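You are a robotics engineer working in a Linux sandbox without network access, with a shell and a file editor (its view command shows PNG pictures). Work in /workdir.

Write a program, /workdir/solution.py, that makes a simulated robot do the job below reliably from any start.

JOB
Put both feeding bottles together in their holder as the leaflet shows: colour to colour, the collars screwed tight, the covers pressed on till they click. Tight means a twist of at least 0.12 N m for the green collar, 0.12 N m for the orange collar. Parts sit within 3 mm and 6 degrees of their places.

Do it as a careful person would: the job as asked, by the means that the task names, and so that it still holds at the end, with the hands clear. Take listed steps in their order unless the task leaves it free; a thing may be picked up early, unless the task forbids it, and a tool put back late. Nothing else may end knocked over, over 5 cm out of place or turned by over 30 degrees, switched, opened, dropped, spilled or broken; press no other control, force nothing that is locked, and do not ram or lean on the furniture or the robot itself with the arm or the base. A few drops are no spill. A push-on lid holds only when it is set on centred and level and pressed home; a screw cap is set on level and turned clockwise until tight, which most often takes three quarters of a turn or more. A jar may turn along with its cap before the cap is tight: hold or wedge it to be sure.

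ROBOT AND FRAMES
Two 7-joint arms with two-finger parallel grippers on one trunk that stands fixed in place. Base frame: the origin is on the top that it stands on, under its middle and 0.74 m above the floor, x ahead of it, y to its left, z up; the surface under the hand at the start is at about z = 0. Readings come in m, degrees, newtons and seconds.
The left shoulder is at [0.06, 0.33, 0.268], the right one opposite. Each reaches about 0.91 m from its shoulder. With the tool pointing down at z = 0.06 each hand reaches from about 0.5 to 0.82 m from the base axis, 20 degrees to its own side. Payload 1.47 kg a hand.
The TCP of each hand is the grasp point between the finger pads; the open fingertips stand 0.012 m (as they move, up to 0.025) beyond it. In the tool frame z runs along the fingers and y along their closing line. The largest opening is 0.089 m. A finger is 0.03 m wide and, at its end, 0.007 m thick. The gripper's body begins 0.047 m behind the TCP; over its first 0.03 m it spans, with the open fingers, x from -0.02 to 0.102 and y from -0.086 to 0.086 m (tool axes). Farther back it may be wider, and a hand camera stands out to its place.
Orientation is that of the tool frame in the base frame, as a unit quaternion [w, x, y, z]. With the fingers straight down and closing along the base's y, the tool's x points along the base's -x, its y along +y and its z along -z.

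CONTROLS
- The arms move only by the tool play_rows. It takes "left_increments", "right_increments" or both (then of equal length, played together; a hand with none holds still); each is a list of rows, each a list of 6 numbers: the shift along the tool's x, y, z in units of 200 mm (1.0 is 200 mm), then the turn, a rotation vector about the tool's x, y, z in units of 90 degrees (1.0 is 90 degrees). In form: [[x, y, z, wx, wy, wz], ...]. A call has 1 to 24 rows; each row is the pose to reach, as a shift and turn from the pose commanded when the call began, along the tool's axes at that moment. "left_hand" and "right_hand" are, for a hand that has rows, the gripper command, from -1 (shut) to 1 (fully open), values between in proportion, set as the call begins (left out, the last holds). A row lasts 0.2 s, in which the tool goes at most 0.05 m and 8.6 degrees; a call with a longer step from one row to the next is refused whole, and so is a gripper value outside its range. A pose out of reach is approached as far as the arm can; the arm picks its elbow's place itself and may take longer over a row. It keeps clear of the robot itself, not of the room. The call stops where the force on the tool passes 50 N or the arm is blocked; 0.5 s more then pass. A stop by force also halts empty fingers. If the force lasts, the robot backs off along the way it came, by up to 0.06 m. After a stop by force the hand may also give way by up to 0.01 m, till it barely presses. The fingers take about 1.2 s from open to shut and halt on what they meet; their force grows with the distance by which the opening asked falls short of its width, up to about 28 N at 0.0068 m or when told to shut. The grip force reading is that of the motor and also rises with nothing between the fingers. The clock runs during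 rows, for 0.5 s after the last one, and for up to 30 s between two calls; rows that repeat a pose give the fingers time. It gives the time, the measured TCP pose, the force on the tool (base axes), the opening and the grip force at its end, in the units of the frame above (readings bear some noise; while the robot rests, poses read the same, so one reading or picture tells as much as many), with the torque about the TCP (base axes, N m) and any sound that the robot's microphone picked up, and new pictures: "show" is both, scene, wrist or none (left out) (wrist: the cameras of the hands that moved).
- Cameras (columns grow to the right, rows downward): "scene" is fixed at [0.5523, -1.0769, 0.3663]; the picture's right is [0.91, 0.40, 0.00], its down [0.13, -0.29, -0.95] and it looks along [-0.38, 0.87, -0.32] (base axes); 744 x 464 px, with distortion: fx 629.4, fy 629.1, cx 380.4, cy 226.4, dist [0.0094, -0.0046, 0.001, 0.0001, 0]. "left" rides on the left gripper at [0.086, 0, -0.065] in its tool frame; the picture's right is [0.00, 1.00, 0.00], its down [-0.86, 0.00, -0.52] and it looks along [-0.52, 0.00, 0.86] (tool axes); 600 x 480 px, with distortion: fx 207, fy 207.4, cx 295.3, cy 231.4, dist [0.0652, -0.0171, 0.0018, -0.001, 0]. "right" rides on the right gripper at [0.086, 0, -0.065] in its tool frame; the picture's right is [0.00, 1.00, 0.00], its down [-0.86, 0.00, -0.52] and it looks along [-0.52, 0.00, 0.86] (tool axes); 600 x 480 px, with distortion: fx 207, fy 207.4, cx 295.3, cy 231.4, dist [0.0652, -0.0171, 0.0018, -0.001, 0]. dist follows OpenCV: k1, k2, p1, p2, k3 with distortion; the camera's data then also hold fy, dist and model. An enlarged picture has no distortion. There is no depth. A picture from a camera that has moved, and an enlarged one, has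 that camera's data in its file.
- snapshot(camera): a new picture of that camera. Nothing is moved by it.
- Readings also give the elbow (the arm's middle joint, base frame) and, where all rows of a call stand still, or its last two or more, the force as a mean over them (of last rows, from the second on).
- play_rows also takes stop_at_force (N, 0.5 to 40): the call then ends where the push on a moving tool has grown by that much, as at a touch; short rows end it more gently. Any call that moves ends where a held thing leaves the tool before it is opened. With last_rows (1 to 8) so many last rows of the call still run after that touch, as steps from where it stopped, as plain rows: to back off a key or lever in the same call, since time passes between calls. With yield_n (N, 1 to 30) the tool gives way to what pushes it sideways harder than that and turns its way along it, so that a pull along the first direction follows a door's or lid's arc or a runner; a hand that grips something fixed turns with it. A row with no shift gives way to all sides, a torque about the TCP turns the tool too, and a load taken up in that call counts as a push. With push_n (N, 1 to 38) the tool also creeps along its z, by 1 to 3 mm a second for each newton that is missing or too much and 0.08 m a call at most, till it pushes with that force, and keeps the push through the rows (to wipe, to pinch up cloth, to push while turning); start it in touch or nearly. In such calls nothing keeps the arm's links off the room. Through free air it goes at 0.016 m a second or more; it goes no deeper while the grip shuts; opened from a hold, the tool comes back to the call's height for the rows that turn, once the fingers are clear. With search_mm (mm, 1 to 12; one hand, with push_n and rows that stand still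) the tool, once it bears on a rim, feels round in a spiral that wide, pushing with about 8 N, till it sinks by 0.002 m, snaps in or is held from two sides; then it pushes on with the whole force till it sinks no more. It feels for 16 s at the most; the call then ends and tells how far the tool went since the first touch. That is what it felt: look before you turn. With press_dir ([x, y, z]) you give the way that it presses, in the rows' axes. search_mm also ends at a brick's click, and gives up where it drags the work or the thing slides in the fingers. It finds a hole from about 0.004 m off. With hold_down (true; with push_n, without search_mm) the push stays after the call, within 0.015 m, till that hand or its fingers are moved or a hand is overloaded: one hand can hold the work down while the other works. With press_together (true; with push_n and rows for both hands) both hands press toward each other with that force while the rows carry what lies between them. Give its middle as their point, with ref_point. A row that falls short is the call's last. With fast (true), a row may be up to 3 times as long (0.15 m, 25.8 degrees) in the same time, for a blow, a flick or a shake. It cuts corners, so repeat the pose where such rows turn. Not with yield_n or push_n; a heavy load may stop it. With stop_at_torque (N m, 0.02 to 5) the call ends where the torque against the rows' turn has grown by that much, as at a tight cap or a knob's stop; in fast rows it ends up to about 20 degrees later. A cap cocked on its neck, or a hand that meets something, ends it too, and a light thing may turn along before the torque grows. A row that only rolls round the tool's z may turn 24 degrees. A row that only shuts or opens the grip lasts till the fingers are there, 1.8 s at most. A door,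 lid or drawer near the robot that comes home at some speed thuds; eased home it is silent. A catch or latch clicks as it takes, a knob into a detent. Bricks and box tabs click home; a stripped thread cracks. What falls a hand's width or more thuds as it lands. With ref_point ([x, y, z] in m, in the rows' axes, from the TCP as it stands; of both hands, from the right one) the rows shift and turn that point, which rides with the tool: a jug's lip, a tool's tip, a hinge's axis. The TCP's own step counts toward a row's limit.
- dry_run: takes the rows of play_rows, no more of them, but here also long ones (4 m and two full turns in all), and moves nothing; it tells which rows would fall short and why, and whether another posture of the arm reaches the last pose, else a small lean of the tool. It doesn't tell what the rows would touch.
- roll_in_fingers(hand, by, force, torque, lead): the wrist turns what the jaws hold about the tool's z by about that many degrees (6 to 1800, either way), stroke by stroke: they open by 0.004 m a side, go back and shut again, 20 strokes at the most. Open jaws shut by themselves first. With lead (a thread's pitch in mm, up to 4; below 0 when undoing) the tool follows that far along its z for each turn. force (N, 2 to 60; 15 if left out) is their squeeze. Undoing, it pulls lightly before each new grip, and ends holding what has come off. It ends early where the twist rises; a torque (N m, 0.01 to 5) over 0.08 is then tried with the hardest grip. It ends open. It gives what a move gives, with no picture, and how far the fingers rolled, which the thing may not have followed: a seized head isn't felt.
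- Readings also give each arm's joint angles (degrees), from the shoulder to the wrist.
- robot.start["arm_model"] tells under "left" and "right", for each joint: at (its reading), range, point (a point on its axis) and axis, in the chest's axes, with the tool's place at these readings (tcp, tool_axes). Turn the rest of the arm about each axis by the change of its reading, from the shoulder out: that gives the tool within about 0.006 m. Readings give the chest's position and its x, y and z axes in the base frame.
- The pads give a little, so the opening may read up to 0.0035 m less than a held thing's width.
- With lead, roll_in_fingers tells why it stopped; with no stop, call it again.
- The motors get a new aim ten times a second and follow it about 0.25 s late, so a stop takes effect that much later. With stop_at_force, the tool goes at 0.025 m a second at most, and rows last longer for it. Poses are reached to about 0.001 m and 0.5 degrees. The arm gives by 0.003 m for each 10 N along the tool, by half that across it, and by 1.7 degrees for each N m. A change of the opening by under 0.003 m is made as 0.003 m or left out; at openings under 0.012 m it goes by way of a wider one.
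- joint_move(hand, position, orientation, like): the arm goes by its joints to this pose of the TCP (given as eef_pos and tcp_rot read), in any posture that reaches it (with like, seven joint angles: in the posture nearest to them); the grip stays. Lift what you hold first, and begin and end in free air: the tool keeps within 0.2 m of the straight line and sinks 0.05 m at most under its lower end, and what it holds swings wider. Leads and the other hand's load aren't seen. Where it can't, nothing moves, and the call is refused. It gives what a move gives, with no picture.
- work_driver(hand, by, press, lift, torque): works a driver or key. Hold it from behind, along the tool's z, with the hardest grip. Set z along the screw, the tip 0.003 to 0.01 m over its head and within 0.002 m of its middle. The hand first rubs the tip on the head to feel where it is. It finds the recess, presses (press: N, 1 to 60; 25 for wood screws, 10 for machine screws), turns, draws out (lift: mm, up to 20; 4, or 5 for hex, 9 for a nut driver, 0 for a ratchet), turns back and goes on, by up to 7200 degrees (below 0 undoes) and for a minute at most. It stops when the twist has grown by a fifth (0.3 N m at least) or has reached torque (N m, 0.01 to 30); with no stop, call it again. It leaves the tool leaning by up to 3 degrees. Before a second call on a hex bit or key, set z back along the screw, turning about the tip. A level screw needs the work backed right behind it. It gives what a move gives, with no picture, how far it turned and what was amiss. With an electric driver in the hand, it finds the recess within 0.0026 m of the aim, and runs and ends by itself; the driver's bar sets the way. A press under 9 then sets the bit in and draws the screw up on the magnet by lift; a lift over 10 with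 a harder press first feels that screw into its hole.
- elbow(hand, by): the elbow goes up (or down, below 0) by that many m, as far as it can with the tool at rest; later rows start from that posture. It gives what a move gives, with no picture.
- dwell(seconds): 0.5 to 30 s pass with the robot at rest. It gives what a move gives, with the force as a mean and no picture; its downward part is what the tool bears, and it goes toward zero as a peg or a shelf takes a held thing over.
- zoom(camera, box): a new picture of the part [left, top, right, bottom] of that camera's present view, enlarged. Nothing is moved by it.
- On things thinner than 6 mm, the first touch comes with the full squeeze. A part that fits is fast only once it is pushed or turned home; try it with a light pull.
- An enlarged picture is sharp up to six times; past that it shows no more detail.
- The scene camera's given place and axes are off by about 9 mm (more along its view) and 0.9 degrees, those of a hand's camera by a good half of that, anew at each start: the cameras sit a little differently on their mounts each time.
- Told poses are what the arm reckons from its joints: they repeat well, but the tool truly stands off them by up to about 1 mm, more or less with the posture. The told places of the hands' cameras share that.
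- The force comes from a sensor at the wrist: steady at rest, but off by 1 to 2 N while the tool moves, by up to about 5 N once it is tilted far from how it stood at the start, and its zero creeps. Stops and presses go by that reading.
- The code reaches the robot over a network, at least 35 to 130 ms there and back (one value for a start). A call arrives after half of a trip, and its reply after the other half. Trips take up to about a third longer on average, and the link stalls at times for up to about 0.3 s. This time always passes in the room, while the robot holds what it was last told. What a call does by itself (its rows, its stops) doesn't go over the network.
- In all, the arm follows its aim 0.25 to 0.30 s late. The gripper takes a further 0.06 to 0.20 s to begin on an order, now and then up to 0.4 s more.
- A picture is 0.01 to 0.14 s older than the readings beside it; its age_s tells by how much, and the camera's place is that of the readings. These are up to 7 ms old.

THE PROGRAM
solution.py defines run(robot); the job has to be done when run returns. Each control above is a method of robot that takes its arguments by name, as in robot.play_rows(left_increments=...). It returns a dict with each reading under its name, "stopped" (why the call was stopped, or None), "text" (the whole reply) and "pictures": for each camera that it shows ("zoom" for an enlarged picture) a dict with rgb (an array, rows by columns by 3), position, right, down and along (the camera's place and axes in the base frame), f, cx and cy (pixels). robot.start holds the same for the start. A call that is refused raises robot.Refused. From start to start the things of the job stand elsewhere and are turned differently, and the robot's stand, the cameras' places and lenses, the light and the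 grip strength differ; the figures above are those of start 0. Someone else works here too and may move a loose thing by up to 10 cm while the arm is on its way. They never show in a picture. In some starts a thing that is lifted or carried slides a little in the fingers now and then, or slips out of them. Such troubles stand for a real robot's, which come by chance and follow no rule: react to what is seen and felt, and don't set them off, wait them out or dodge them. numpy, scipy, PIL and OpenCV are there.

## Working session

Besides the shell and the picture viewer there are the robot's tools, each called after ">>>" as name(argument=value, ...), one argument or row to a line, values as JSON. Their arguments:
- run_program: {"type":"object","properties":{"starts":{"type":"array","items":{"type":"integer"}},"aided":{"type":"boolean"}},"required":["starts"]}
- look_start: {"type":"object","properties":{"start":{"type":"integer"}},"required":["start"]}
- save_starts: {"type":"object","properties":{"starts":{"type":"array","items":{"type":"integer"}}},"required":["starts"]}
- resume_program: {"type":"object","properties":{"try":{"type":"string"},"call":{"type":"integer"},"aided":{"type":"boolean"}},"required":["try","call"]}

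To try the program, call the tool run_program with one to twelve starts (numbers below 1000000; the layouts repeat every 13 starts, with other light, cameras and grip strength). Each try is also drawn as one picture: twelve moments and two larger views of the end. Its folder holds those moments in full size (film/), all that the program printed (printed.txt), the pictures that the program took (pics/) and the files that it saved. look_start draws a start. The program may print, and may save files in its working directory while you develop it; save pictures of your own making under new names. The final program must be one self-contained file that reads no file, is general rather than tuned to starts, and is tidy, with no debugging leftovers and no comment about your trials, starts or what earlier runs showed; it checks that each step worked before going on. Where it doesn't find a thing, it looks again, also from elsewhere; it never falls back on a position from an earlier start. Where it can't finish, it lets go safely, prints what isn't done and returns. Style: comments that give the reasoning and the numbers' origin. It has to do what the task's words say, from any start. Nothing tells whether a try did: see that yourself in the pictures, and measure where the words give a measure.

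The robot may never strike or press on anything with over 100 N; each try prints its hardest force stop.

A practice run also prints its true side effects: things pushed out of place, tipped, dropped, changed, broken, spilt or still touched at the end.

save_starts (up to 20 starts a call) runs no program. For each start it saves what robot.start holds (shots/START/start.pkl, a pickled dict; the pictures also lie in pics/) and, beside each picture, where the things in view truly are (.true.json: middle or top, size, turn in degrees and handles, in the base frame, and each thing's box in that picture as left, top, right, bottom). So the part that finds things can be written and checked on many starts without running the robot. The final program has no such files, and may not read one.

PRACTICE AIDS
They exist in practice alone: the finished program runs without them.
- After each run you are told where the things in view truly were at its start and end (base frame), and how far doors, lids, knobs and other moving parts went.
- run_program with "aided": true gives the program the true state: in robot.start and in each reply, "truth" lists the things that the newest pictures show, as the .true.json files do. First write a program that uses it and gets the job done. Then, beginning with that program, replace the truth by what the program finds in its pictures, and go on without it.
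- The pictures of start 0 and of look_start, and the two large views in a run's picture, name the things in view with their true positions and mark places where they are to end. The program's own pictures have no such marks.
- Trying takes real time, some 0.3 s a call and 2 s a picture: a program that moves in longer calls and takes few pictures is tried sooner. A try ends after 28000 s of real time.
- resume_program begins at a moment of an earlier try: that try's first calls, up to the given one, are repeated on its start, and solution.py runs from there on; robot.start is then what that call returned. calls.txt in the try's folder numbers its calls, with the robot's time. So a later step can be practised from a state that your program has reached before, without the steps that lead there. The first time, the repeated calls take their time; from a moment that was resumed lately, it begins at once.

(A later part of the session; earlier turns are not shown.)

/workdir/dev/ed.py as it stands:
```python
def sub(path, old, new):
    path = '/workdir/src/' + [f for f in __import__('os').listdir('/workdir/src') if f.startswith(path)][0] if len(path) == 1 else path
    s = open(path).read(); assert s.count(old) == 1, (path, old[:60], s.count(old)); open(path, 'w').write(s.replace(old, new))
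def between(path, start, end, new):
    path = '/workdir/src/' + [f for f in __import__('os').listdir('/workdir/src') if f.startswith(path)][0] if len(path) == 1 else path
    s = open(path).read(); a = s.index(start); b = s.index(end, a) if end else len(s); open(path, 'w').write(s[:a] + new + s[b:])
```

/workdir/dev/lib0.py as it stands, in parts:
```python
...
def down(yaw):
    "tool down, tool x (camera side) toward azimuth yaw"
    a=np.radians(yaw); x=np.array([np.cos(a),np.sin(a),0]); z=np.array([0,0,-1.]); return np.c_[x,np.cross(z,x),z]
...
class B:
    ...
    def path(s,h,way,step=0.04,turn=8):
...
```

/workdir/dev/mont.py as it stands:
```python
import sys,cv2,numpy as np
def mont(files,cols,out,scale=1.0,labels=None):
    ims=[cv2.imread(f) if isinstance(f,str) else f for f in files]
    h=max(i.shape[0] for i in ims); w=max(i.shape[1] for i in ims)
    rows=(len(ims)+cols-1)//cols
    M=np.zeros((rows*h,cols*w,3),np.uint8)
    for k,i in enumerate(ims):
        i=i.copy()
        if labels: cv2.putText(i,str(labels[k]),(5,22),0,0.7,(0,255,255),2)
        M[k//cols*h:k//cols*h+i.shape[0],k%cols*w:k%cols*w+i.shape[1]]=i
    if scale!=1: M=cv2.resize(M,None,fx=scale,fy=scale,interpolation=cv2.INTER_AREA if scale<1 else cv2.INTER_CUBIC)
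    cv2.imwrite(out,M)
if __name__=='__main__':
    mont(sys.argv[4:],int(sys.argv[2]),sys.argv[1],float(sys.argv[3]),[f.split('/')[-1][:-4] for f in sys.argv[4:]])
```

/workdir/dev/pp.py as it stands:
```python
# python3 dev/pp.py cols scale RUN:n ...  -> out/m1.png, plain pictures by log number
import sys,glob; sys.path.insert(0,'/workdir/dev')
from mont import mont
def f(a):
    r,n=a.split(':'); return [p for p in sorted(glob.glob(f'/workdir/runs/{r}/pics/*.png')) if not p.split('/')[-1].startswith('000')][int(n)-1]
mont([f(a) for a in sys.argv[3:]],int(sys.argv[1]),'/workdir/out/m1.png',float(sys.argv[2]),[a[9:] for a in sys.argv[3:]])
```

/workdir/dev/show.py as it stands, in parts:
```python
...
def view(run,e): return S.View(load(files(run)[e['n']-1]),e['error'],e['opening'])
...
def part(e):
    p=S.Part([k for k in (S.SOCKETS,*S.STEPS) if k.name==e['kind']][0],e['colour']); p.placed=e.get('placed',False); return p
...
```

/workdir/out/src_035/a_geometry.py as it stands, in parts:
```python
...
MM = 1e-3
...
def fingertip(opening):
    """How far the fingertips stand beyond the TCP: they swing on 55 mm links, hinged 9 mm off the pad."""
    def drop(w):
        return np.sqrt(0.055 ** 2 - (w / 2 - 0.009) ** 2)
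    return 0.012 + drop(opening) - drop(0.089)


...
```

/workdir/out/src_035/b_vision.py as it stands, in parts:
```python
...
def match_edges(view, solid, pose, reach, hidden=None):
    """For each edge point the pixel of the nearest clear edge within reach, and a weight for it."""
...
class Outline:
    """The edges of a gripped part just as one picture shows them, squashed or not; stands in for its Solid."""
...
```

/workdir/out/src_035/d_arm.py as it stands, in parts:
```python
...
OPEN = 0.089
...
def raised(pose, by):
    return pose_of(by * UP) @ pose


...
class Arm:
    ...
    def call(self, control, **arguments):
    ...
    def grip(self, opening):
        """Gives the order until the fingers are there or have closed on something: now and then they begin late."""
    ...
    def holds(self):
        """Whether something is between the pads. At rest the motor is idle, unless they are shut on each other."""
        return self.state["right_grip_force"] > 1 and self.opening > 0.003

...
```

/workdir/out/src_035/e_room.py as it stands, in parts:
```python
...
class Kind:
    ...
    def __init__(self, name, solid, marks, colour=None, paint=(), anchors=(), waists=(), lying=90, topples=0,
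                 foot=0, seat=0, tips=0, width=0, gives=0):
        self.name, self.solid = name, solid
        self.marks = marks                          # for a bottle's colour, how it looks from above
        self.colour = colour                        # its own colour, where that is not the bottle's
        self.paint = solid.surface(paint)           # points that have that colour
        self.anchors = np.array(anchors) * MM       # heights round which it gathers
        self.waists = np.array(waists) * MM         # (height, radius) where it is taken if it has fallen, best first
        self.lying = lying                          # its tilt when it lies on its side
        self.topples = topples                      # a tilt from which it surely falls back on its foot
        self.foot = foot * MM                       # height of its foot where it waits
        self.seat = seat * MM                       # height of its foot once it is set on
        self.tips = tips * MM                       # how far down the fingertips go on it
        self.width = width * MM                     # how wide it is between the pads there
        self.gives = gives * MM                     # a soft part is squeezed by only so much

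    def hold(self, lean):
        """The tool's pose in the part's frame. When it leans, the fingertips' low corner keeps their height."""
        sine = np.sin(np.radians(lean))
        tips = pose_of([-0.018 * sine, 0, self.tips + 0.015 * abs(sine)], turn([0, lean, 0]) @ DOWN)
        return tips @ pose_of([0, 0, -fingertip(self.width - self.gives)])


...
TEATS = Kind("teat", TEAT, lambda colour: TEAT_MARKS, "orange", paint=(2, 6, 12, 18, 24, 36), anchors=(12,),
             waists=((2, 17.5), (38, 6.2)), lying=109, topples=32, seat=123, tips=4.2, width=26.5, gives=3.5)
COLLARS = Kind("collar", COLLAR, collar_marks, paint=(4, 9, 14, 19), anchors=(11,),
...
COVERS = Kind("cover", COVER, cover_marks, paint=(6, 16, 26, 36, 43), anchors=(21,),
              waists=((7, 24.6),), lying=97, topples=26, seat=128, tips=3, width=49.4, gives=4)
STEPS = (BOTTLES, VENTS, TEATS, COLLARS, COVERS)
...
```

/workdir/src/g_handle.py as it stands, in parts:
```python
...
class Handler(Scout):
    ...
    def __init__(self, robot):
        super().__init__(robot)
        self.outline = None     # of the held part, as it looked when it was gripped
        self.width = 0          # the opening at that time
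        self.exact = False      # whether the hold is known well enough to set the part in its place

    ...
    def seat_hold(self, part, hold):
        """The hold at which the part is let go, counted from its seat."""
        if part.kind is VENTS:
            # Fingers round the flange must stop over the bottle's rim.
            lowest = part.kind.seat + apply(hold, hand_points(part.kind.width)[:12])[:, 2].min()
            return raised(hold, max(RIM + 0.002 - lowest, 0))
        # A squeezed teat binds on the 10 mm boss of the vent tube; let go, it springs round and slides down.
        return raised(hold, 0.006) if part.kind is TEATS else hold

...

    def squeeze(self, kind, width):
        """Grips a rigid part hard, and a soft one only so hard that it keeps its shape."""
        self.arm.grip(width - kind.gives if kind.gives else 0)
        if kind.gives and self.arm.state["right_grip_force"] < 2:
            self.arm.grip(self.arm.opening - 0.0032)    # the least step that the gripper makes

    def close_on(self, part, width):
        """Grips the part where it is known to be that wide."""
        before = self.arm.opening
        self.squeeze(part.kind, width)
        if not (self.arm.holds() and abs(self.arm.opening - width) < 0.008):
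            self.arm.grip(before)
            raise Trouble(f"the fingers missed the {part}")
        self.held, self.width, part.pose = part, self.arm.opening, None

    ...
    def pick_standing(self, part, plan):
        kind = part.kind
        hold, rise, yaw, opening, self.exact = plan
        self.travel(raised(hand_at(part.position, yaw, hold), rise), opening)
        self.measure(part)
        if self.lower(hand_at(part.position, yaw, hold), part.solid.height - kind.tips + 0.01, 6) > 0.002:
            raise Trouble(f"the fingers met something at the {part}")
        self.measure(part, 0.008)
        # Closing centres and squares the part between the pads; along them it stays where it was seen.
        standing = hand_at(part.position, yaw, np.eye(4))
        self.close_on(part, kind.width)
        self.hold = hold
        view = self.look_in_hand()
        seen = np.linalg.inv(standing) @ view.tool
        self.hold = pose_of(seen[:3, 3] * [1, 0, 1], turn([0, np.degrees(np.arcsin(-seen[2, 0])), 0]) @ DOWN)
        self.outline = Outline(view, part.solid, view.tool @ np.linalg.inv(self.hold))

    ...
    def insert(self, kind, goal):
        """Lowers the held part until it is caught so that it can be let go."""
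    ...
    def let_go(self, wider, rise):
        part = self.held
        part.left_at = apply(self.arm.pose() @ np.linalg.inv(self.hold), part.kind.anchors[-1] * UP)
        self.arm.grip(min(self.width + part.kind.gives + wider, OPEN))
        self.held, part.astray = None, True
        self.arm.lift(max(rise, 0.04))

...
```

```bash
cd /workdir; cat src/b_vision.py dev/debug.py dev/build.sh dev/x2.py dev/x4.py
```

```text
# ---------------------------------------------------------------- pictures

# The hand camera's place in the tool frame, as the data sheet gives it.
MOUNT = pose_of([0.086, 0, -0.0642],
                Rotation.from_matrix(np.array([[0, 1, 0], [-0.856, 0, -0.517], [-0.517, 0, 0.856]]).T).as_matrix())


class View:
    """A picture of the hand camera. `error` is how the camera truly sits against its told place."""

    def __init__(self, picture, error, opening):
        self.rgb = np.asarray(picture["rgb"], np.float32)
        self.focal = np.array([picture["f"], picture.get("fy", picture["f"])])
        self.centre = np.array([picture["cx"], picture["cy"]])
        self.dist = picture.get("dist")
        axes = np.c_[picture["right"], picture["down"], picture["along"]]
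        self.told = pose_of(picture["position"], Rotation.from_matrix(axes).as_matrix())
        self.tool = self.told @ np.linalg.inv(MOUNT)
        self.error, self.opening = error, opening
        self.load = None        # a held part that is in the way: its Solid, and the room's pose in its frame
        self.gradients = {}

    @property
    def camera(self):
        return self.told @ self.error

    def project(self, points):
        local = apply(np.linalg.inv(self.camera), points)
        xy = local[..., :2] / np.maximum(local[..., 2:], 1e-3)
        if self.dist is not None:
            k1, k2, p1, p2, _ = self.dist
            x, y = xy[..., 0], xy[..., 1]
            r2 = x * x + y * y
            # The lens model holds only inside the picture; past its corners it would fold back.
            scale = 1 + k1 * np.minimum(r2, 3.5) + k2 * np.minimum(r2, 3.5) ** 2
            xy = np.stack([x * scale + 2 * p1 * x * y + p2 * (r2 + 2 * x * x),
                           y * scale + 2 * p2 * x * y + p1 * (r2 + 2 * y * y)], -1)
        return xy * self.focal + self.centre

    def pixels_per_metre(self, point):
        return self.focal[0] / max(apply(np.linalg.inv(self.camera), point)[2], 0.03)

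    def sees(self, points):
        """Whether the points lie in the picture and not behind the fingers, the gripper's body or its load."""
        pixel = self.project(points)
        seen = ((pixel > 2) & (pixel < np.array(self.rgb.shape[1::-1]) - 3)).all(-1)
        to_tool = np.linalg.inv(self.tool)
        eye, local = apply(to_tool, self.camera[:3, 3]), apply(to_tool, points)
        pad, tip = self.opening / 2 - 0.8 * MM, fingertip(self.opening) + 1 * MM
        for side in ([1, 1, 1], [1, -1, 1]):
            for low, high in (([-0.0155, pad, -0.03], [0.0155, pad + 0.009, tip]),
                              ([-0.0155, pad, -0.03], [0.0155, pad + 0.016, tip - 0.016]),
                              ([-0.02, pad, -0.1], [0.02, pad + 0.045, tip - 0.04]),
                              ([-0.04, 0, -0.2], [0.04, 0.06, -0.06])):
                seen &= ~ray_hits_box(eye * side, local * side, low, high)
        if self.load is not None:
            solid, to_part = self.load
            seen[seen] = ~solid.hides(apply(to_part, self.camera[:3, 3]), apply(to_part, points[seen]))
        return seen

    def gradient(self, blur):
        """Colour gradients along columns and rows. The root evens out bright and dim light."""
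        blur = 0.8 * 1.35 ** round(np.log(max(blur / 0.8, 1)) / np.log(1.35))      # few sizes, to save memory
        if blur not in self.gradients:
            self.gradients = dict(list(self.gradients.items())[-1:])
            smooth = cv2.GaussianBlur(np.sqrt(self.rgb / self.rgb.mean()), (0, 0), blur)
            self.gradients[blur] = [cv2.Sobel(smooth, cv2.CV_32F, *order) * blur / 8 for order in ((1, 0), (0, 1))]
        return self.gradients[blur]

    def contrast(self, pixels, normals, blur):
        """Edge strength at the pixels, across the given normals."""
        by_column, by_row = (sample(image, pixels) for image in self.gradient(blur))
        return np.linalg.norm(by_column * normals[..., :1] + by_row * normals[..., 1:], axis=-1)


def sample(image, pixels):
    return cv2.remap(image, pixels.astype(np.float32), None, cv2.INTER_LINEAR)


EDGE = 0.02     # contrast of a faint but real edge; grain stays under half of it


def seen_edges(view, solid, pose, hidden=None):
    """The part's edge points that the view shows (part's frame), with their pixels and picture normals."""
    points, directions = solid.edges(apply(np.linalg.inv(pose), view.camera[:3, 3]))
    seen = view.sees(apply(pose, points))
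    if hidden is not None:
        seen &= ~hidden(view.camera[:3, 3], apply(pose, points))
    points, directions = points[seen], directions[seen]
    pixels = view.project(apply(pose, points))
    along = unit(view.project(apply(pose, points + 0.2 * MM * directions)) - pixels)
    return points, pixels, along[:, ::-1] * [1, -1]


def match_edges(view, solid, pose, reach, hidden=None):
    """For each edge point the pixel of the nearest clear edge within reach, and a weight for it."""
    points, pixels, normals = seen_edges(view, solid, pose, hidden)
    if not len(points):
        return points, pixels, normals, np.zeros(0)
    span = max(reach * view.pixels_per_metre(pose[:3, 3]), 2.0)
    steps = np.linspace(-span, span, 25)
    strength = view.contrast(pixels[:, None] + steps[:, None] * normals[:, None], normals[:, None], span / 5)
    left, middle, right = strength[:, :-2], strength[:, 1:-1], strength[:, 2:]
    merit = (middle >= left) * (middle > right) * np.sqrt(middle) * np.exp(-(steps[1:-1] / span) ** 2)
    best = np.arange(len(points)), merit.argmax(1)
    left, middle, right = left[best], middle[best], right[best]
    between = 0.5 * (right - left) / np.maximum(2 * middle - left - right, 1e-9)
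    offset = steps[1:-1][best[1]] + np.clip(between, -0.5, 0.5) * (steps[1] - steps[0])
    return points, pixels + offset[:, None] * normals, normals, (merit[best] > 0) * ramp(middle, EDGE / 4, EDGE)


def edge_score(views, solid, pose, shifts=np.zeros((1, 3)), blur=0.4 * MM, hidden=None, most=1000):
    """How well the part's edges lie on the pictures' edges, for each shift of the part."""
    total, count = np.zeros(len(shifts)), 0
    for view in views:
        points, _, normals = seen_edges(view, solid, pose, hidden)
        points, normals = (values[::len(points) // most + 1] for values in (points, normals))
        if len(points):
            pixels = view.project(apply(pose, points) + shifts[:, None])
            scale = blur * view.pixels_per_metre(pose[:3, 3])
            across = view.contrast(pixels, normals, scale)
            along = view.contrast(pixels, normals[:, ::-1] * [1, -1], scale)
            # Contrast along an edge speaks against it, so clutter earns nothing.
            total += ((across - along) / (across + along + EDGE)).sum(1)
            count += len(points)
    return total / max(count, 30)


def fit_edges(views, solid, pose, spread, hidden=None, reaches=(3, 2, 1.2, 0.8)):
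    """The pose near the given one at which the edges fit best.

    spread: how far the part may be off, along (m) and about (degrees) the x, y, z of its present frame.
    """
    spread, start, change = np.array(spread, float), pose, np.zeros(6)

    def moved(by):
        return start @ pose_of(by[:3] * spread[:3], turn(by[3:] * spread[3:]))

    for reach in np.array(reaches) * MM:
        matches = [(view, view.pixels_per_metre(pose[:3, 3]), *match_edges(view, solid, pose, reach, hidden))
                   for view in views]

        def misfit(by):
            parts = [by * 0.3]
            for view, scale, points, pixels, normals, weights in matches:
                off = ((view.project(apply(moved(by), points)) - pixels) * normals).sum(1)
                parts.append(weights * off / max(0.3 * reach * scale, 0.5))
            return np.concatenate(parts)

        change = least_squares(misfit, change, loss="cauchy", x_scale=1.0, max_nfev=8).x
        pose = moved(change)
    return pose


def fit_standing(views, solid, position, reach, hidden=None):
    """Where an upright part of known height stands within reach of the position, and its edge score."""
    step = max(reach / 10, 1 * MM)
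    line = np.arange(-reach, reach + step / 2, step)
    shifts = np.array([(x, y, 0) for x in line for y in line if np.hypot(x, y) <= reach])
    pose = pose_of(position)
    pose[:3, 3] += shifts[edge_score(views, solid, pose, shifts, 0.6 * step, hidden).argmax()]
    pose = fit_edges(views, solid, pose, [0.005, 0.005, 0, 0, 0, 0], hidden)
    return pose[:3, 3], edge_score(views, solid, pose, hidden=hidden)[0]


def fit_any_pose(views, kind, point, is_coloured, hidden=None):
    """The pose and edge score of a part that may lie any way, with one of its anchors near the point."""
    solid, line = kind.solid, np.arange(-0.036, 0.0361, 0.003)
    ball = np.array([(x, y, z) for x in line for y in line for z in line if np.linalg.norm((x, y, z)) < 0.0165])
    disc = np.array([(x, y, 0) for x in line for y in line if np.hypot(x, y) < 0.037])
    tries = []
    # Most parts come to rest flat on the table, and then their height is known.
    resting = [(tilt, True) for tilt in (0, kind.lying, 180) if point[2] < solid.height + 0.02]
    for tilt, rests in resting + [(tilt, False) for tilt in range(0, 181, 15)]:
        for side in np.linspace(0, 360, max(round(24 * (1 + rests) * np.sin(np.radians(tilt))), 1), endpoint=False):
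            for anchor in kind.anchors:
                pose = pose_of(point, turn(side * UP) @ turn([0, tilt, 0])) @ pose_of(-anchor * UP)
                lowest = apply(pose, solid.skin)[:, 2].min()
                shifts = disc - lowest * UP if rests else ball[ball[:, 2] + lowest > -0.006]
                if len(shifts):
                    scores = edge_score(views, solid, pose, shifts, 2 * MM, hidden, most=50)
                    group = (rests, np.searchsorted([1, 50, 130], tilt))
                    tries.append((scores.max(), group, pose_of(shifts[scores.argmax()]) @ pose))
    tries.sort(key=lambda item: -item[0])
    # Standing, lying and upside down can look much alike, so the best of each group get a closer fit.
    best = None, 0
    for group in sorted({item[1] for item in tries}):
        starts = (pose for _, its_group, pose in tries if its_group == group and is_coloured(pose))
        for pose in islice(starts, 4 if group[1] == 2 else 2):
            pose = fit_edges(views, solid, pose, [0.01, 0.01, 0.01, 15, 15, 0], hidden, (6, 4, 3, 2, 1.2, 0.8))
            score = edge_score(views, solid, pose, hidden=hidden)[0]
            if score > best[1] and apply(pose, solid.skin)[:, 2].min() > -0.007 and is_coloured(pose):
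                best = pose, score
    return best


class Outline:
    """The edges of a gripped part just as one picture shows them, squashed or not; stands in for its Solid."""

    def __init__(self, view, solid, pose):
        points, pixels, normals, weights = match_edges(view, solid, pose, 2 * MM)
        picture_axes = (pose[:3, :3].T @ view.camera[:3, :2]).T
        depth = apply(np.linalg.inv(view.camera) @ pose, points)[:, 2:]
        points = points + (pixels - view.project(apply(pose, points))) * depth / view.focal @ picture_axes
        self.points = points[weights > 0.7]
        self.directions = (normals[:, ::-1] * [-1, 1] @ picture_axes)[weights > 0.7]

    def edges(self, eye):
        return self.points, self.directions


# ======== development wrapper (not in the final file)
import pickle, time, traceback
LOG = []; TXT = []; N = dict(call=0, pic=0, truth=[], depth=0)
np.set_printoptions(precision=1, suppress=True, linewidth=200)
def say(*a): TXT.append(' '.join(str(x) for x in a))
def true_near(p, kind=None):
    c = [(np.linalg.norm(np.array([*t['centre'][:2], t['foot_top_z'][0]]) - p), i) for i, t in enumerate(N['truth'])
         if kind is None or t['name'].endswith(kind.name.replace('socket', 'holder'))]
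    return N['truth'][min(c)[1]] if c else None
def true_off(p, kind):
    t = true_near(p, kind)
    if t is None: return ''
    q = np.array([*t['centre'][:2], t['foot_top_z'][0]])
    if kind is SOCKETS: q = min((q + g * 0.055 * heading(t['yaw']) for g in (-1, 1)), key=lambda x: apart(x, p))
    return f"err={(p - q) * 1e3} tilt={t['tilt']}"
_call = Arm.call
def call(self, control, **k):
    N['call'] += 1
    try: r = _call(self, control, **k)
    except Dropped:
        say(f"    #{N['call']} t={self.state['clock']} DROP at p={self.pose()[:3,3]*1e3} w={self.opening*1e3:.1f} heard={self.state.get('heard')}"); raise
    if r.get('truth'): N['truth'] = r['truth']
    for c in r.get('pictures', {}).values(): N['pic'] += 1; c['n'] = N['pic']
    if control not in ('dry_run', 'zoom', 'snapshot'):
        p = self.pose(); o = {a: (np.round(b, 2).tolist() if a != 'right_increments' else len(b)) for a, b in k.items() if a in ('right_increments', 'right_hand', 'push_n', 'stop_at_force', 'yield_n', 'search_mm')}
        ex = [l[:110] for l in r['text'].split('\n') if not l.startswith(('left_', 'right_', 'clock', 'chest')) and 'joints allow' not in l]
        say(f"    #{N['call']} t={r['clock']} {list(o.values())} p={p[:3,3]*1e3} tw={wrap(bearing(p[:3,0])-bearing(p[:3,3]-BASE)):.0f} ln={180-tilt_of(p):.1f} F={r['right_ft_force']} T={r['right_wrist_torque'][2]} w={r['right_width']*1e3:.1f} g={r['right_grip_force']} e={r['right_elbow'][2]*1e3:.0f}", ex or '', r.get('heard') or '')
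    elif control == 'dry_run' and 'fall short' in r['text']: say(f"    #{N['call']} dry:", r['text'][r['text'].find('fall short'):][10:130])
    return r
Arm.call = call
_vi = View.__init__
def vi(self, picture, error, opening): _vi(self, picture, error, opening); self.n = picture.get('n')
View.__init__ = vi
def vrec(v): return dict(n=v.n, error=v.error, opening=v.opening, call=N['call'], truth=N['truth'])
_fs = fit_standing
def fit_standing(views, solid, position, reach, hidden=None):
    q, s = _fs(views, solid, position, reach, hidden); N['fit'] = (views, position, q, s); N.setdefault('fits', []).append(N['fit']); N['fits'] = N['fits'][-3:]; return q, s
def wrap_method(name, after=None):
    f = getattr(Job, name)
    def g(self, *a, **k):
        if after is None: say(f"{name} {' '.join(str(x) for x in a if isinstance(x, (Part, str)))} #{N['call']}")
        r = None
        try:
            r = f(self, *a, **k); return r
        except Trouble as t:
            if not getattr(t, 'said', 0): say('  TROUBLE', t); t.said = 1
            raise
        finally:
            if after: after(self, r, *a)
    setattr(Job, name, g)
def a_measure(self, r, part, *a):
    views, p0, q, s = N['fit']
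    if views[0].n != N['pic']: return
    say(f"  measure {part} pic{views[0].n} moved={(q-p0)[:2]*1e3} score={s:.2f}", true_off(q, part.kind))
    LOG.append(dict(vrec(views[0]), what='measure', kind=part.kind.name, colour=part.colour, placed=part.placed, p0=p0, q=q, score=s))
def a_stack(self, r, colour):
    fs = [f for f in N['fits'] if f[0] and f[0][0].n == N['pic']]
    if not fs: return
    top = self.room.stack(colour)[-1]; views, p0, q, s = fs[0]
    say(f"  stack {top} pic{N['pic']} moved={(q-p0)[:2]*1e3} scores={[round(float(f[3]), 2) for f in fs]} top={(fs[1][2]-q)[:2]*1e3 if len(fs) > 1 else ''}", true_off(at_height(q, top.position[2]), top.kind))
    LOG.append(dict(vrec(views[0]), what='measure', kind=top.kind.name, colour=colour, placed=True, p0=at_height(p0, top.position[2]), q=at_height(q, top.position[2]), score=s))
def true_in_tool(self, tag):
    p = self.arm.pose(); t = true_near((p @ np.linalg.inv(self.hold))[:3, 3], self.held.kind)
    return f"{tag} true-mine middle (tool) {apply(np.linalg.inv(p), np.array(t['centre'])) * 1e3 - apply(np.linalg.inv(self.hold), self.held.solid.height / 2 * UP) * 1e3} tilt {t['tilt']}" if t else ''
def a_hand(self, r):
    if self.held: say(f"  hold pic{N['pic']} hold={self.hold[:3,3]*1e3} exact={self.exact}", true_in_tool(self, ''))
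_fa = Job.recognise
def recognise(self, part, views, point):
    t0 = time.process_time(); r = _fa(self, part, views, point); N['any'] = (views, point, r, time.process_time() - t0); return r
Job.recognise = recognise
def a_inspect(self, r, part, point):
    if r is None: return
    if 'any' not in N: return say('  inspect: no views', point * 1e3)
    views, _, (pose, s), dt = N.pop('any')
    if pose is None: return say('  inspect: nothing at', point * 1e3, [v.n for v in views], [(t['centre'], t['tilt']) for t in N['truth'] if t['name'].endswith(part.kind.name)])
    mid = apply(pose, part.solid.height / 2 * UP); t = true_near(mid, part.kind)
    say(f"  inspect {part} pics{[v.n for v in views]} at {point*1e3} -> mid {mid*1e3} tilt {tilt_of(pose):.0f} to {bearing(pose[:3,2]):.0f} s={s:.2f} {dt:.0f}s", f"true {np.array(t['centre'])*1e3} tilt {t['tilt']}" if t else '')
    for v in views: LOG.append(dict(vrec(v), what='inspect', kind=part.kind.name, colour=part.colour, point=point, fit=pose, score=s, others=[(o.kind.name, o.pose) for o in self.room.standing([part])], leaflet=self.room.leaflet))
def a_find(self, r, views):
    say('  found', [f"{p.kind.name[:3]}{p.colour[0]} {np.round(p.position[:2]*1e3).astype(int).tolist()}" for p in self.room.standing() if not p.placed or p.kind is SOCKETS], 'missing', [str(m) for m in self.room.parts.values() if m.pose is None])
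    LOG.append(dict(what='survey', views=[vrec(v) for v in views], parts=[(o.kind.name, o.colour, o.pose, o.placed) for o in self.room.parts.values()]))
def a_cal(self, r, c): say('  camera', self.arm.camera_error[:3, 3] * 1e3, np.round(difference(np.eye(4), self.arm.camera_error)[1], 2).tolist())
for n_, a_ in (('measure', a_measure), ('check_stack', a_stack), ('check_hold', a_hand), ('inspect', a_inspect), ('find_all', a_find), ('calibrate_camera', a_cal)): wrap_method(n_, a_)
for n_ in ('pick_standing', 'pick_fallen', 'shove_out', 'find_vent_in_hand', 'put', 'set_down', 'screw', 'press', 'look_round', 'search_for'): wrap_method(n_)
class Stop(BaseException): pass
STATES = {}
def dump_state(job):
    return dict(parts={(k.name, c): {a: b for a, b in vars(p).items() if a not in ('kind', 'solid')} for (k, c), p in job.room.parts.items()},
                leaflet=job.room.leaflet, pegs=job.room.pegs, error=job.arm.camera_error, lens={a: b for a, b in job.arm.lens.items() if a != 'rgb'},
                held=job.held and (job.held.kind.name, job.held.colour), hold=job.hold, exact=job.exact, width=job.width, outline=job.outline and dict(vars(job.outline)))
def load_state(robot, path, call):
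    st = pickle.loads(pickle.load(open(path + '/states.pkl', 'rb'))[call]); lens = dict(st['lens'], rgb=np.zeros((480, 600, 3), np.uint8))
    robot.start.setdefault('pictures', {}).setdefault('right', lens)
    job = Job(robot); job.arm.lens = lens; job.arm.camera_error = st['error']; job.room.leaflet = st['leaflet']; job.room.pegs = st['pegs']
    for (k, c), p in job.room.parts.items():
        vars(p).update(st['parts'][k.name, c])
        if st['held'] == (k.name, c): job.held = p
    job.hold, job.exact, job.width = st['hold'], st['exact'], st.get('width', 0)
    if st['outline']: job.outline = Outline.__new__(Outline); vars(job.outline).update(st['outline'])
    if 'right_eef_pos' not in robot.start: job.arm.call('dwell', seconds=0.5)
    return job
_adv = Job.advance
def advance(self, part):
    STATES[N['call']] = pickle.dumps(dump_state(self)); flush()
    if sum('TROUBLE' in l for l in TXT) > DEV.get('troubles', 4): raise Stop('troubles')
    if self.arm.state['clock'] > DEV.get('clock', 800): raise Stop('clock')
    if DEV.get('until') and DEV['until'](self, part): raise Stop('until')
    try:
        if DEV.get('hook') and DEV['hook'](self, part): return
        return _adv(self, part)
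    except Trouble as t:
        if not getattr(t, 'said', 0): say('  TROUBLE', t); t.said = 1
        raise
    except Exception:
        say('  TROUBLE EXC', traceback.format_exc()[-900:]); raise
Job.advance = advance
_rec = Job.recover
def recover(self, part, count):
    if sum('TROUBLE' in l for l in TXT) > DEV.get('troubles', 4): raise Stop('troubles')
    try: return _rec(self, part, count)
    except Trouble: raise
    except Exception:
        say('  TROUBLE EXC', traceback.format_exc()[-900:]); raise
Job.recover = recover
_stroke = Job.stroke
def stroke(self, *a):
    r = _stroke(self, *a); say(f"  stroke push={a[2]} turned={r[0]:.0f} twist={r[1]:.3f}"); N['twist'] = N.get('twist', []) + [round(r[1], 2)] * bool(r[1] > 0.12); return r
Job.stroke = stroke
def flush():
    open('log.txt', 'w').write('\n'.join(TXT) + '\n'); pickle.dump(LOG, open('log.pkl', 'wb')); pickle.dump(STATES, open('states.pkl', 'wb'))
_run = run
def run(robot):
    import resource
    t0 = time.process_time()
    try:
        if isinstance(DEV.get('resume'), list):
            def at(r): return float([l for l in open(f'/workdir/runs/{r[0]}/calls.txt') if l.split()[0] == str(r[1])][0].split()[1])
            now = robot.start.get('clock') or robot.dwell(seconds=0.5)['clock'] - 0.5
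            DEV['resume'] = min(DEV['resume'], key=lambda r: abs(at(r) - now))
        if DEV.get('resume'):
            N['call'] = DEV['resume'][1]; job = load_state(robot, '/workdir/runs/' + DEV['resume'][0], DEV['resume'][1])
            if DEV.get('survey'): job.look_round()
            job.work()
        else: _run(robot)
    except (Exception, Stop) as e:
        say(traceback.format_exc()[-900:]); print('EXC', repr(e)[:200])
    tr = [l.replace('the ', '').replace(' of ', ' ') for l in TXT if 'TROUBLE' in l]
    print(f"calls {N['call']} pics {N['pic']} cpu {time.process_time()-t0:.0f}s {resource.getrusage(0).ru_maxrss>>10}MB twists {[float(t) for t in N.get('twist', [])]} troubles:", [l[10:60] for l in tr if 'TEST' not in l][:8])
    flush()
DEV = {}
#!/bin/bash
cd /workdir; cat src/[a-z]_*.py > solution.py
if [ "$1" != final ]; then cat dev/debug.py >> solution.py; [ -n "$2" ] && cat $2 >> solution.py; [ -n "$1" ] && echo "DEV.update($1)" >> solution.py; fi
python3 -c "exec(open('solution.py').read())" && wc -l solution.py
DROPS = {}
def exp(self, part):
    if not DROPS:
        DROPS['rng'] = rng = np.random.default_rng(int(abs(self.arm.camera_error[0, 3]) * 1e4) + DEV.get('seed', 0))
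        for k in STEPS:
            if rng.random() < DEV.get('p', {}).get(k.name, 1): DROPS[k, COLOURS[rng.integers(2)]] = rng.uniform(0.2, 0.9)
    if not (self.held is part and self.exact and (part.kind, part.colour) in DROPS): return
    share = DROPS.pop((part.kind, part.colour))
    yaw = self.seat_yaw(part, self.hold, False)
    yaw = self.seat_yaw(part, self.hold, True) if yaw is None else yaw
    seat, wait = self.seat_of(part)
    way = self.route(raised(hand_at(seat, yaw, self.hold), wait))
    steps = in_steps(self.arm.pose(), in_steps(self.arm.pose(), way[:1], 0.025, 8) + way, 0.03, 8)
    n = min(int(share * len(steps)), len(steps) - 1)
    self.arm.move(steps[:n + 1])
    try: self.arm.play(steps[n + 1:n + 4] or steps[-1:], right_hand=min(2 * (max(self.arm.opening, 2 * part.solid.radius) + 0.008) / OPEN - 1, 1))
    except Dropped: pass
    say(f'TESTDROP {part} share {share:.2f} at', self.arm.pose()[:3, 3] * 1e3)
    raise Dropped('TEST drop')
# light against hard grip on the soft parts
X = dict(n=0, res=[], lost=Counter())
def due(self, colours):
    if X['n'] >= 56: return None
    kind = (COVERS, TEATS)[X['n'] // 14 % 2]
    if self.held: return self.held
    parts = [self.room.parts[kind, c] for c in ('orange', 'green')]
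    parts = [p for p in parts if X['lost'][p] < 8]
    if not parts: X['n'] += 14; return due(self, colours)
    return next((p for p in parts if p.pose is not None and tilt_of(p.pose) == 0), parts[0])
Job.due = due
def exp(self, part):
    if not (self.held is part and self.exact):
        X['lost'][part] += 1; return
    X['lost'][part] = 0
    start, kind, first = self.arm.pose(), part.kind, True
    out = unit(at_height(start[:3, 3] - BASE, 0))
    while True:
        hard = X['n'] % 2; X['n'] += 1
        if hard: self.arm.grip(0)
        elif not first: self.squeeze(kind, kind.width)
        first = False
        if not self.arm.holds(): raise Dropped('TEST not held')
        X['res'].append([kind.name, hard, 'drop'])
        up = raised(start, 0.14)
        self.arm.move(in_steps(start, [up], 0.025, 8) + [pose_of(0.06 * out) @ up, pose_of(-0.06 * out) @ up, up, raised(start, 0.02)])
        short = self.lower(start, 0.02, 4)
        X['res'][-1][2] = 'slid' if short > 0.002 else 'ok' if self.arm.holds() else 'gone'
        if X['n'] % 14 == 0 or X['res'][-1][2] != 'ok':
            self.let_go(0.02, 0.1); return True
        self.arm.grip(kind.width + 0.012)
_run2 = run
def run(robot):
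    _run2(robot); print(sorted(Counter(map(tuple, X['res'])).items()), [i for i, r in enumerate(X['res']) if r[2] != 'ok'])
Job.seat_yaw = lambda self, part, hold, cramped: 0
Job.is_seated = lambda self, part: False
```

```bash
cd /workdir; cat > /tmp/e.py <<'EOF'
import sys; sys.path.insert(0,'dev'); from ed import *
sub('e', "foot=0, seat=0, tips=0, width=0, gives=0):", "foot=0, seat=0, tips=0, width=0, squash=1):")
sub('e', "        self.gives = gives * MM                     # a soft part is squeezed by only so much\n",
         "        self.squash = squash                        # the share of its width that a soft part keeps in the grip\n")
sub('e', "fingertip(self.width - self.gives)", "fingertip(self.width * self.squash)")
sub('e', "width=26.5, gives=3.5)", "width=26.5, squash=0.7)")
sub('e', "width=49.4, gives=4)", "width=49.4, squash=0.86)")
between('g', "    def squeeze(self, kind, width):", "    def close_on(self, part, width):", "")
sub('g', '''        """Grips the part where it is known to be that wide."""
        before = self.arm.opening
        self.squeeze(part.kind, width)
        if not (self.arm.holds() and abs(self.arm.opening - width) < 0.008):''', '''        """Grips the part where it is that wide. Soft ones too are gripped hard: they spring back, and slip less."""
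        before = self.arm.opening
        self.arm.grip(0)
        if not (self.arm.holds() and width * part.kind.squash - 0.008 < self.arm.opening < width + 0.008):''')
sub('g', "self.outline = Outline(view, part.solid, view.tool @ np.linalg.inv(self.hold))",
         "self.outline = Outline(view, part.solid, view.tool @ np.linalg.inv(self.hold), kind.squash)")
sub('b', '''    def __init__(self, view, solid, pose):
        points, pixels, normals, weights = match_edges(view, solid, pose, 2 * MM)
''', '''    def __init__(self, view, solid, pose, squash=1):
        points, pixels, normals, weights = match_edges(view, solid, pose @ np.diag([1, squash, 1, 1]), 2 * MM)
        points = points * [1, squash, 1]
''')
sub('g', '''        self.arm.grip(min(self.width + part.kind.gives + wider, OPEN))
''', '''        full_width = self.width / part.kind.squash
        if part.kind.squash < 1:
            # A squashed part springs back slowly; until it has, the fingers stay close so that it cannot tip.
            self.arm.grip(full_width + 0.002)
            self.arm.call("dwell", seconds=1.5)
        self.arm.grip(min(full_width + wider, OPEN))
''')
EOF
python3 /tmp/e.py; grep -n "gives" src/*.py; sed -n 1,400p dev/ed.py | head -30; grep -n "def close_on" -B4 -A10 src/g_handle.py
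dev/build.sh "troubles=3, clock=420, resume=('035_start86',133), until=lambda j,p: p.kind is COLLARS"
```

```text
src/b_vision.py:5:# The hand camera's place in the tool frame, as the data sheet gives it.
src/d_arm.py:152:                continue    # a soft part that gives way under the pads stops the call just like one that slips out
def sub(path, old, new):
    path = '/workdir/src/' + [f for f in __import__('os').listdir('/workdir/src') if f.startswith(path)][0] if len(path) == 1 else path
    s = open(path).read(); assert s.count(old) == 1, (path, old[:60], s.count(old)); open(path, 'w').write(s.replace(old, new))
def between(path, start, end, new):
    path = '/workdir/src/' + [f for f in __import__('os').listdir('/workdir/src') if f.startswith(path)][0] if len(path) == 1 else path
    s = open(path).read(); a = s.index(start); b = s.index(end, a) if end else len(s); open(path, 'w').write(s[:a] + new + s[b:])
62-        solid = self.held.solid
63-        middle = apply(self.arm.pose() @ np.linalg.inv(self.hold), solid.height / 2 * UP)
64-        return self.arm.look_closely(middle, max(2 * solid.radius, solid.height) + 0.035)
65-
66:    def close_on(self, part, width):
67-        """Grips the part where it is that wide. Soft ones too are gripped hard: they spring back, and slip less."""
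68-        before = self.arm.opening
69-        self.arm.grip(0)
70-        if not (self.arm.holds() and width * part.kind.squash - 0.008 < self.arm.opening < width + 0.008):
71-            self.arm.grip(before)
72-            raise Trouble(f"the fingers missed the {part}")
73-        self.held, self.width, part.pose = part, self.arm.opening, None
74-
75-    def plan_pick(self, part):
76-        """How to take a standing part: (hold, rise, yaw, opening, whether that hold suits its seat too), or None."""
2107 solution.py
```

>>> resume_program(
  try="035_start86",
  call=133,
  aided=true,
)

```text
start 86: the program ran to its end; ended at 186 s after 41 calls; force stops 0; side effects: none; picture: runs/040_start86/film.png
truly, at the start (base frame, m): bottle holder middle [0.271, -0.319, 0.017], turned -42.0 degrees; green feeding bottle middle [0.24, -0.064, 0.056], turned -25.0 degrees; vent tube middle [0.285, -0.153, 0.059], turned -47.0 degrees; teat middle [0.138, -0.167, 0.021], turned -81.0 degrees; orange feeding bottle middle [0.461, -0.387, 0.056], turned -60.0 degrees; vent tube middle [0.332, -0.204, 0.059], turned -47.0 degrees; teat middle [0.216, -0.473, 0.021], turned -28.0 degrees; green collar middle [0.028, -0.152, 0.011], turned 60.0 degrees; green teat cover middle [0.191, 0.021, 0.023], turned 72.0 degrees; orange collar middle [0.258, -0.534, 0.011], turned 50.0 degrees; orange teat cover middle [0.42, -0.555, 0.023], turned 38.0 degrees; feeding bottle leaflet middle [0.555, -0.156, 0.133], turned -39.0 degrees; drying stand middle [0.309, -0.178, 0.022], turned -47.0 degrees
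truly, at the end (base frame, m): bottle holder middle [0.269, -0.316, 0.017], turned -47.0 degrees; green feeding bottle middle [0.232, -0.276, 0.064], turned -24.0 degrees; vent tube middle [0.232, -0.276, 0.083], turned -23.0 degrees; teat middle [0.232, -0.276, 0.144], turned -116.0 degrees; orange feeding bottle middle [0.307, -0.356, 0.064], turned -54.0 degrees; vent tube middle [0.306, -0.356, 0.083], turned -77.0 degrees; teat middle [0.306, -0.357, 0.144], turned 13.0 degrees; green collar middle [0.028, -0.152, 0.011], turned 60.0 degrees; green teat cover middle [0.191, 0.021, 0.023], turned 72.0 degrees; orange collar middle [0.258, -0.534, 0.011], turned 50.0 degrees; orange teat cover middle [0.42, -0.555, 0.023], turned 38.0 degrees; drying stand middle [0.308, -0.178, 0.022], turned -47.0 degrees; feeding bottle leaflet middle [0.555, -0.156, 0.133], turned -39.0 degrees; tea set leaflet middle [0.257, 0.54, 0.133], turned 135.0 degrees
EXC Stop('until')
calls 174 pics 12 cpu 1s 180MB twists [] troubles: []
```

```bash
cd /workdir; cut -c1-230 runs/040_start86/log.txt | head -70; python3 dev/pp.py 4 0.6 040_start86:4 040_start86:5 040_start86:6 040_start86:7 040_start86:10 040_start86:11 040_start86:12 040_start86:13
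```

```text
pick_standing teat of the green bottle #135
    #136 t=145.6 [7, 0.24] p=[ 139.  -164.8  150.5] tw=-0 ln=10.0 F=[0.0, 0.2, -0.7] T=0.0 w=54.7 g=0.0 e=489  
  measure teat of the green bottle pic1 moved=[ 0.2 -0.3] score=0.76 err=[0.8 1.1 0. ] tilt=0
    #138 t=147.2 [4] p=[ 139.6 -165.2   78.4] tw=0 ln=9.8 F=[0.3, 0.8, -0.3] T=0.0 w=54.7 g=0.0 e=522  
    #139 t=149.8 [10, 6] p=[ 139.1 -164.3   31.1] tw=0 ln=10.0 F=[0.2, 0.3, -0.3] T=-0.01 w=54.7 g=0.0 e=551  
  measure teat of the green bottle pic2 moved=[0.  0.5] score=0.65 err=[0.9 1.5 0. ] tilt=0
    #141 t=151.5 [1, -1.0] p=[ 139.1 -164.1   31.1] tw=0 ln=10.1 F=[0.2, 0.3, -0.5] T=0.01 w=18.4 g=28.0 e=552  
put teat of the green bottle #142
    #144 t=155.3 [15] p=[ 233.4 -275.5  209.5] tw=-0 ln=9.8 F=[-0.2, 0.7, -0.6] T=0.01 w=18.4 g=28.3 e=486  
  stack vent tube of the green bottle pic4 moved=[0.2 0.2] scores=[0.6, 0.64] top=[-0. -0.] err=[0.5 0.6 0. ] tilt=0
  hold pic5 hold=[ 2.2  0.  31. ] exact=True  true-mine middle (tool) [-0.  -1.2  0. ] tilt 1
    #147 t=157.0 [3] p=[ 233.2 -275.1  170.6] tw=-0 ln=10.1 F=[-0.4, 0.4, -0.6] T=0.01 w=18.4 g=27.7 e=494  
    #148 t=158.4 [3, 5] p=[ 234.4 -274.4  163.9] tw=-0 ln=10.2 F=[-0.4, 0.6, 0.4] T=0.02 w=18.0 g=27.9 e=496 ['stopped in row 3 (right hand): the force on the tool changed by as much as was asked; the commanded pose now l'] 
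    #149 t=159.6 [1, -0.36] p=[ 234.4 -274.4  163.9] tw=-0 ln=10.2 F=[-0.3, 0.7, -0.2] T=0.02 w=28.6 g=0.0 e=496  
    #150 t=161.7 [] p=[ 234.4 -274.4  163.9] tw=-0 ln=10.2 F=[-0.5, 0.7, -0.2] T=0.02 w=28.6 g=0.0 e=496  
    #151 t=162.9 [1, -0.05] p=[ 234.2 -274.6  163.9] tw=-0 ln=10.3 F=[-0.2, 0.8, -0.7] T=0.03 w=42.5 g=0.0 e=496  
    #152 t=164.1 [3] p=[ 233.6 -274.1  220.6] tw=-0 ln=10.2 F=[-0.2, 0.7, -0.7] T=0.02 w=42.5 g=0.1 e=489  
  stack teat of the green bottle pic6 moved=[ 0.5 -0.3] scores=[0.66, 0.71] top=[-0.  -0.1] err=[0.1 0.3 0. ] tilt=0
    #154 t=165.2 [] p=[ 233.6 -274.1  220.2] tw=-0 ln=10.3 F=[-0.3, 0.7, -0.7] T=0.02 w=42.5 g=0.1 e=489 ['right hand out of reach, approached as far as the arm can: row 1'] 
pick_standing teat of the orange bottle #156
    #157 t=167.2 [6, 0.24] p=[ 216.8 -473.4  150.7] tw=0 ln=4.7 F=[-0.5, 0.6, 0.1] T=-0.01 w=55.1 g=0.0 e=497  
  measure teat of the orange bottle pic7 moved=[-0.8 -0.6] score=0.78 err=[-0.8 -0.   0. ] tilt=0
    #159 t=168.8 [4] p=[ 216.1 -472.7   77.8] tw=0 ln=4.9 F=[-0.7, 0.5, 0.2] T=0.0 w=55.1 g=0.0 e=530  
    #160 t=171.4 [10, 6] p=[ 215.8 -473.9   29.9] tw=0 ln=4.9 F=[-0.6, 0.5, 0.1] T=0.0 w=55.1 g=0.1 e=556  
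  measure teat of the orange bottle pic8 moved=[0.3 0.2] score=0.72 err=[-0.4  0.2  0. ] tilt=0
    #162 t=173.1 [1, -1.0] p=[ 215.7 -473.8   29.9] tw=0 ln=4.9 F=[-0.6, 0.3, 0.1] T=0.0 w=18.0 g=28.1 e=556  
put teat of the orange bottle #163
    #165 t=176.7 [13] p=[ 306.8 -355.8  208.5] tw=0 ln=5.3 F=[-0.6, 0.4, -0.1] T=0.01 w=18.0 g=28.0 e=524  
  stack vent tube of the orange bottle pic10 moved=[ 0.2 -0.2] scores=[0.56, 0.64] top=[-0. -0.] err=[-0.2 -0.   0. ] tilt=0
  hold pic11 hold=[ 0.5  0.  30.1] exact=True  true-mine middle (tool) [ 0.6 -0.8 -1.1] tilt 1
    #168 t=178.3 [3] p=[ 306.6 -356.2  170.1] tw=-0 ln=4.8 F=[-0.3, 0.4, -0.2] T=0.0 w=18.0 g=28.0 e=529  
    #169 t=179.8 [3, 5] p=[ 307.2 -357.   162.6] tw=0 ln=4.8 F=[-0.4, 0.4, 0.6] T=0.01 w=18.0 g=28.2 e=531 ['stopped in row 3 (right hand): the force on the tool changed by as much as was asked; the commanded pose now l'] 
    #170 t=181.2 [1, -0.38] p=[ 306.  -356.3  162.6] tw=0 ln=4.8 F=[-0.4, 0.4, 0.0] T=0.01 w=27.2 g=0.0 e=530  
    #171 t=183.2 [] p=[ 306.  -356.3  162.7] tw=0 ln=4.8 F=[-0.3, 0.3, 0.1] T=0.0 w=27.2 g=0.1 e=530  
    #172 t=184.4 [1, -0.06] p=[ 306.  -356.3  162.7] tw=0 ln=4.8 F=[-0.4, 0.5, 0.0] T=0.01 w=41.1 g=0.1 e=530  
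    #173 t=185.7 [3] p=[ 306.4 -356.1  219.7] tw=0 ln=4.7 F=[-0.2, 0.4, 0.1] T=0.0 w=41.1 g=0.1 e=521  
  stack teat of the orange bottle pic12 moved=[ 0.3 -0.2] scores=[0.56, 0.71] top=[-0.1 -0.2] err=[0.1 0.8 0. ] tilt=0
Traceback (most recent call last):
  File "solution.py", line 2099, in run
    job.work()
    ~~~~~~~~^^
  File "solution.py", line 1919, in work
    self.advance(part)
    ~~~~~~~~~~~~^^^^^^
  File "solution.py", line 2063, in advance
    if DEV.get('until') and DEV['until'](self, part): raise Stop('until')
                                                      ^^^^^^^^^^^^^^^^^^^
<run_path>.Stop: until
```

View /workdir/out/m1.png

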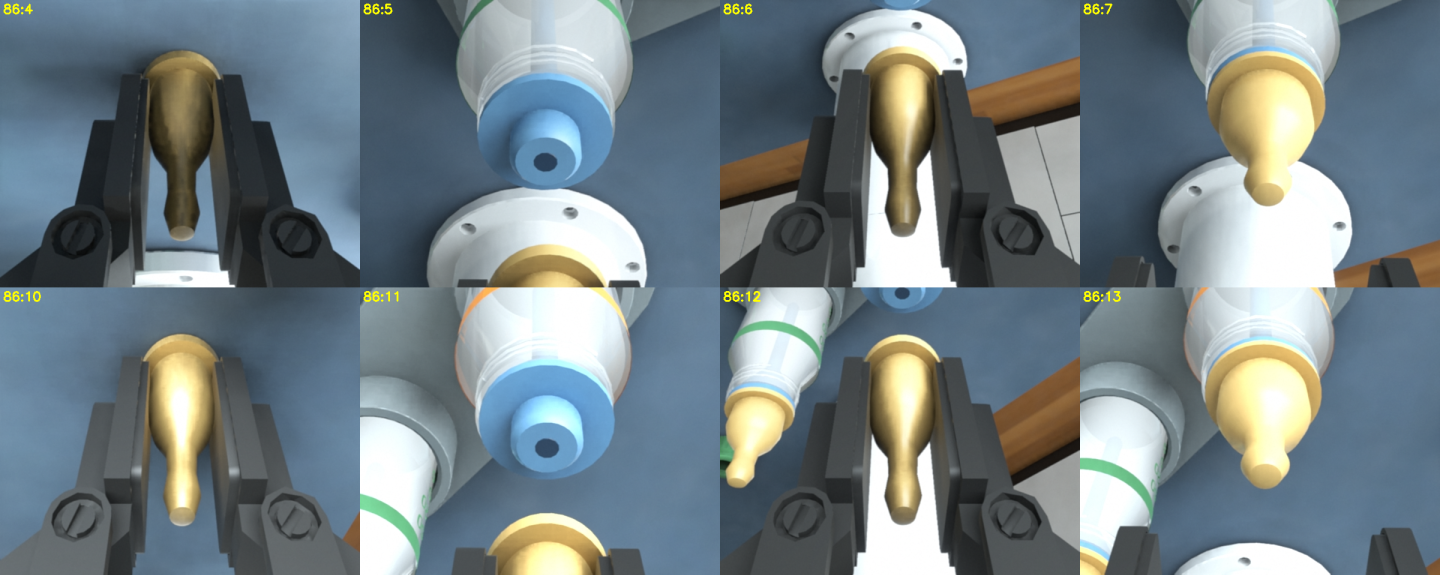

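```bash
cd /workdir; cat > /tmp/e.py <<'EOF'
import sys; sys.path.insert(0,'dev'); from ed import *
sub('g', '''        # A squeezed teat binds on the 10 mm boss of the vent tube; let go, it springs round and slides down.
        return raised(hold, 0.006) if''', '''        # A squashed teat rests on the vent tube's 10 mm boss; let go, it springs round and slides down.
        return raised(hold, 0.008) if''')
EOF
python3 /tmp/e.py; dev/build.sh "troubles=3, clock=520, resume=('035_start86',261)"
```

```text
2107 solution.py
```

>>> resume_program(
  try="035_start86",
  call=261,
  aided=true,
)

```text
start 86: the program ran to its end; ended at 419 s after 58 calls; force stops 0; side effects: none; picture: runs/041_start86/film.png
truly, at the start (base frame, m): bottle holder middle [0.271, -0.319, 0.017], turned -42.0 degrees; green feeding bottle middle [0.24, -0.064, 0.056], turned -25.0 degrees; vent tube middle [0.285, -0.153, 0.059], turned -47.0 degrees; teat middle [0.138, -0.167, 0.021], turned -81.0 degrees; orange feeding bottle middle [0.461, -0.387, 0.056], turned -60.0 degrees; vent tube middle [0.332, -0.204, 0.059], turned -47.0 degrees; teat middle [0.216, -0.473, 0.021], turned -28.0 degrees; green collar middle [0.028, -0.152, 0.011], turned 60.0 degrees; green teat cover middle [0.191, 0.021, 0.023], turned 72.0 degrees; orange collar middle [0.258, -0.534, 0.011], turned 50.0 degrees; orange teat cover middle [0.42, -0.555, 0.023], turned 38.0 degrees; feeding bottle leaflet middle [0.555, -0.156, 0.133], turned -39.0 degrees; drying stand middle [0.309, -0.178, 0.022], turned -47.0 degrees
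truly, at the end (base frame, m): bottle holder middle [0.27, -0.315, 0.017], turned -46.0 degrees; green feeding bottle middle [0.232, -0.275, 0.064], turned -45.0 degrees; vent tube middle [0.232, -0.274, 0.083], turned -43.0 degrees; teat middle [0.232, -0.274, 0.144], turned -144.0 degrees; orange feeding bottle middle [0.308, -0.355, 0.064], turned -88.0 degrees; vent tube middle [0.308, -0.355, 0.083], turned -109.0 degrees; green collar middle [0.232, -0.275, 0.121], turned 137.0 degrees; green teat cover middle [0.232, -0.275, 0.149], turned 24.0 degrees; orange collar middle [0.308, -0.355, 0.121], turned -123.0 degrees; orange teat cover middle [0.308, -0.355, 0.149], turned 69.0 degrees; drying stand middle [0.308, -0.178, 0.022], turned -47.0 degrees; feeding bottle leaflet middle [0.555, -0.156, 0.133], turned -39.0 degrees; tea set leaflet middle [0.257, 0.54, 0.133], turned 135.0 degrees
calls 319 pics 16 cpu 2s 181MB twists [] troubles: []
```

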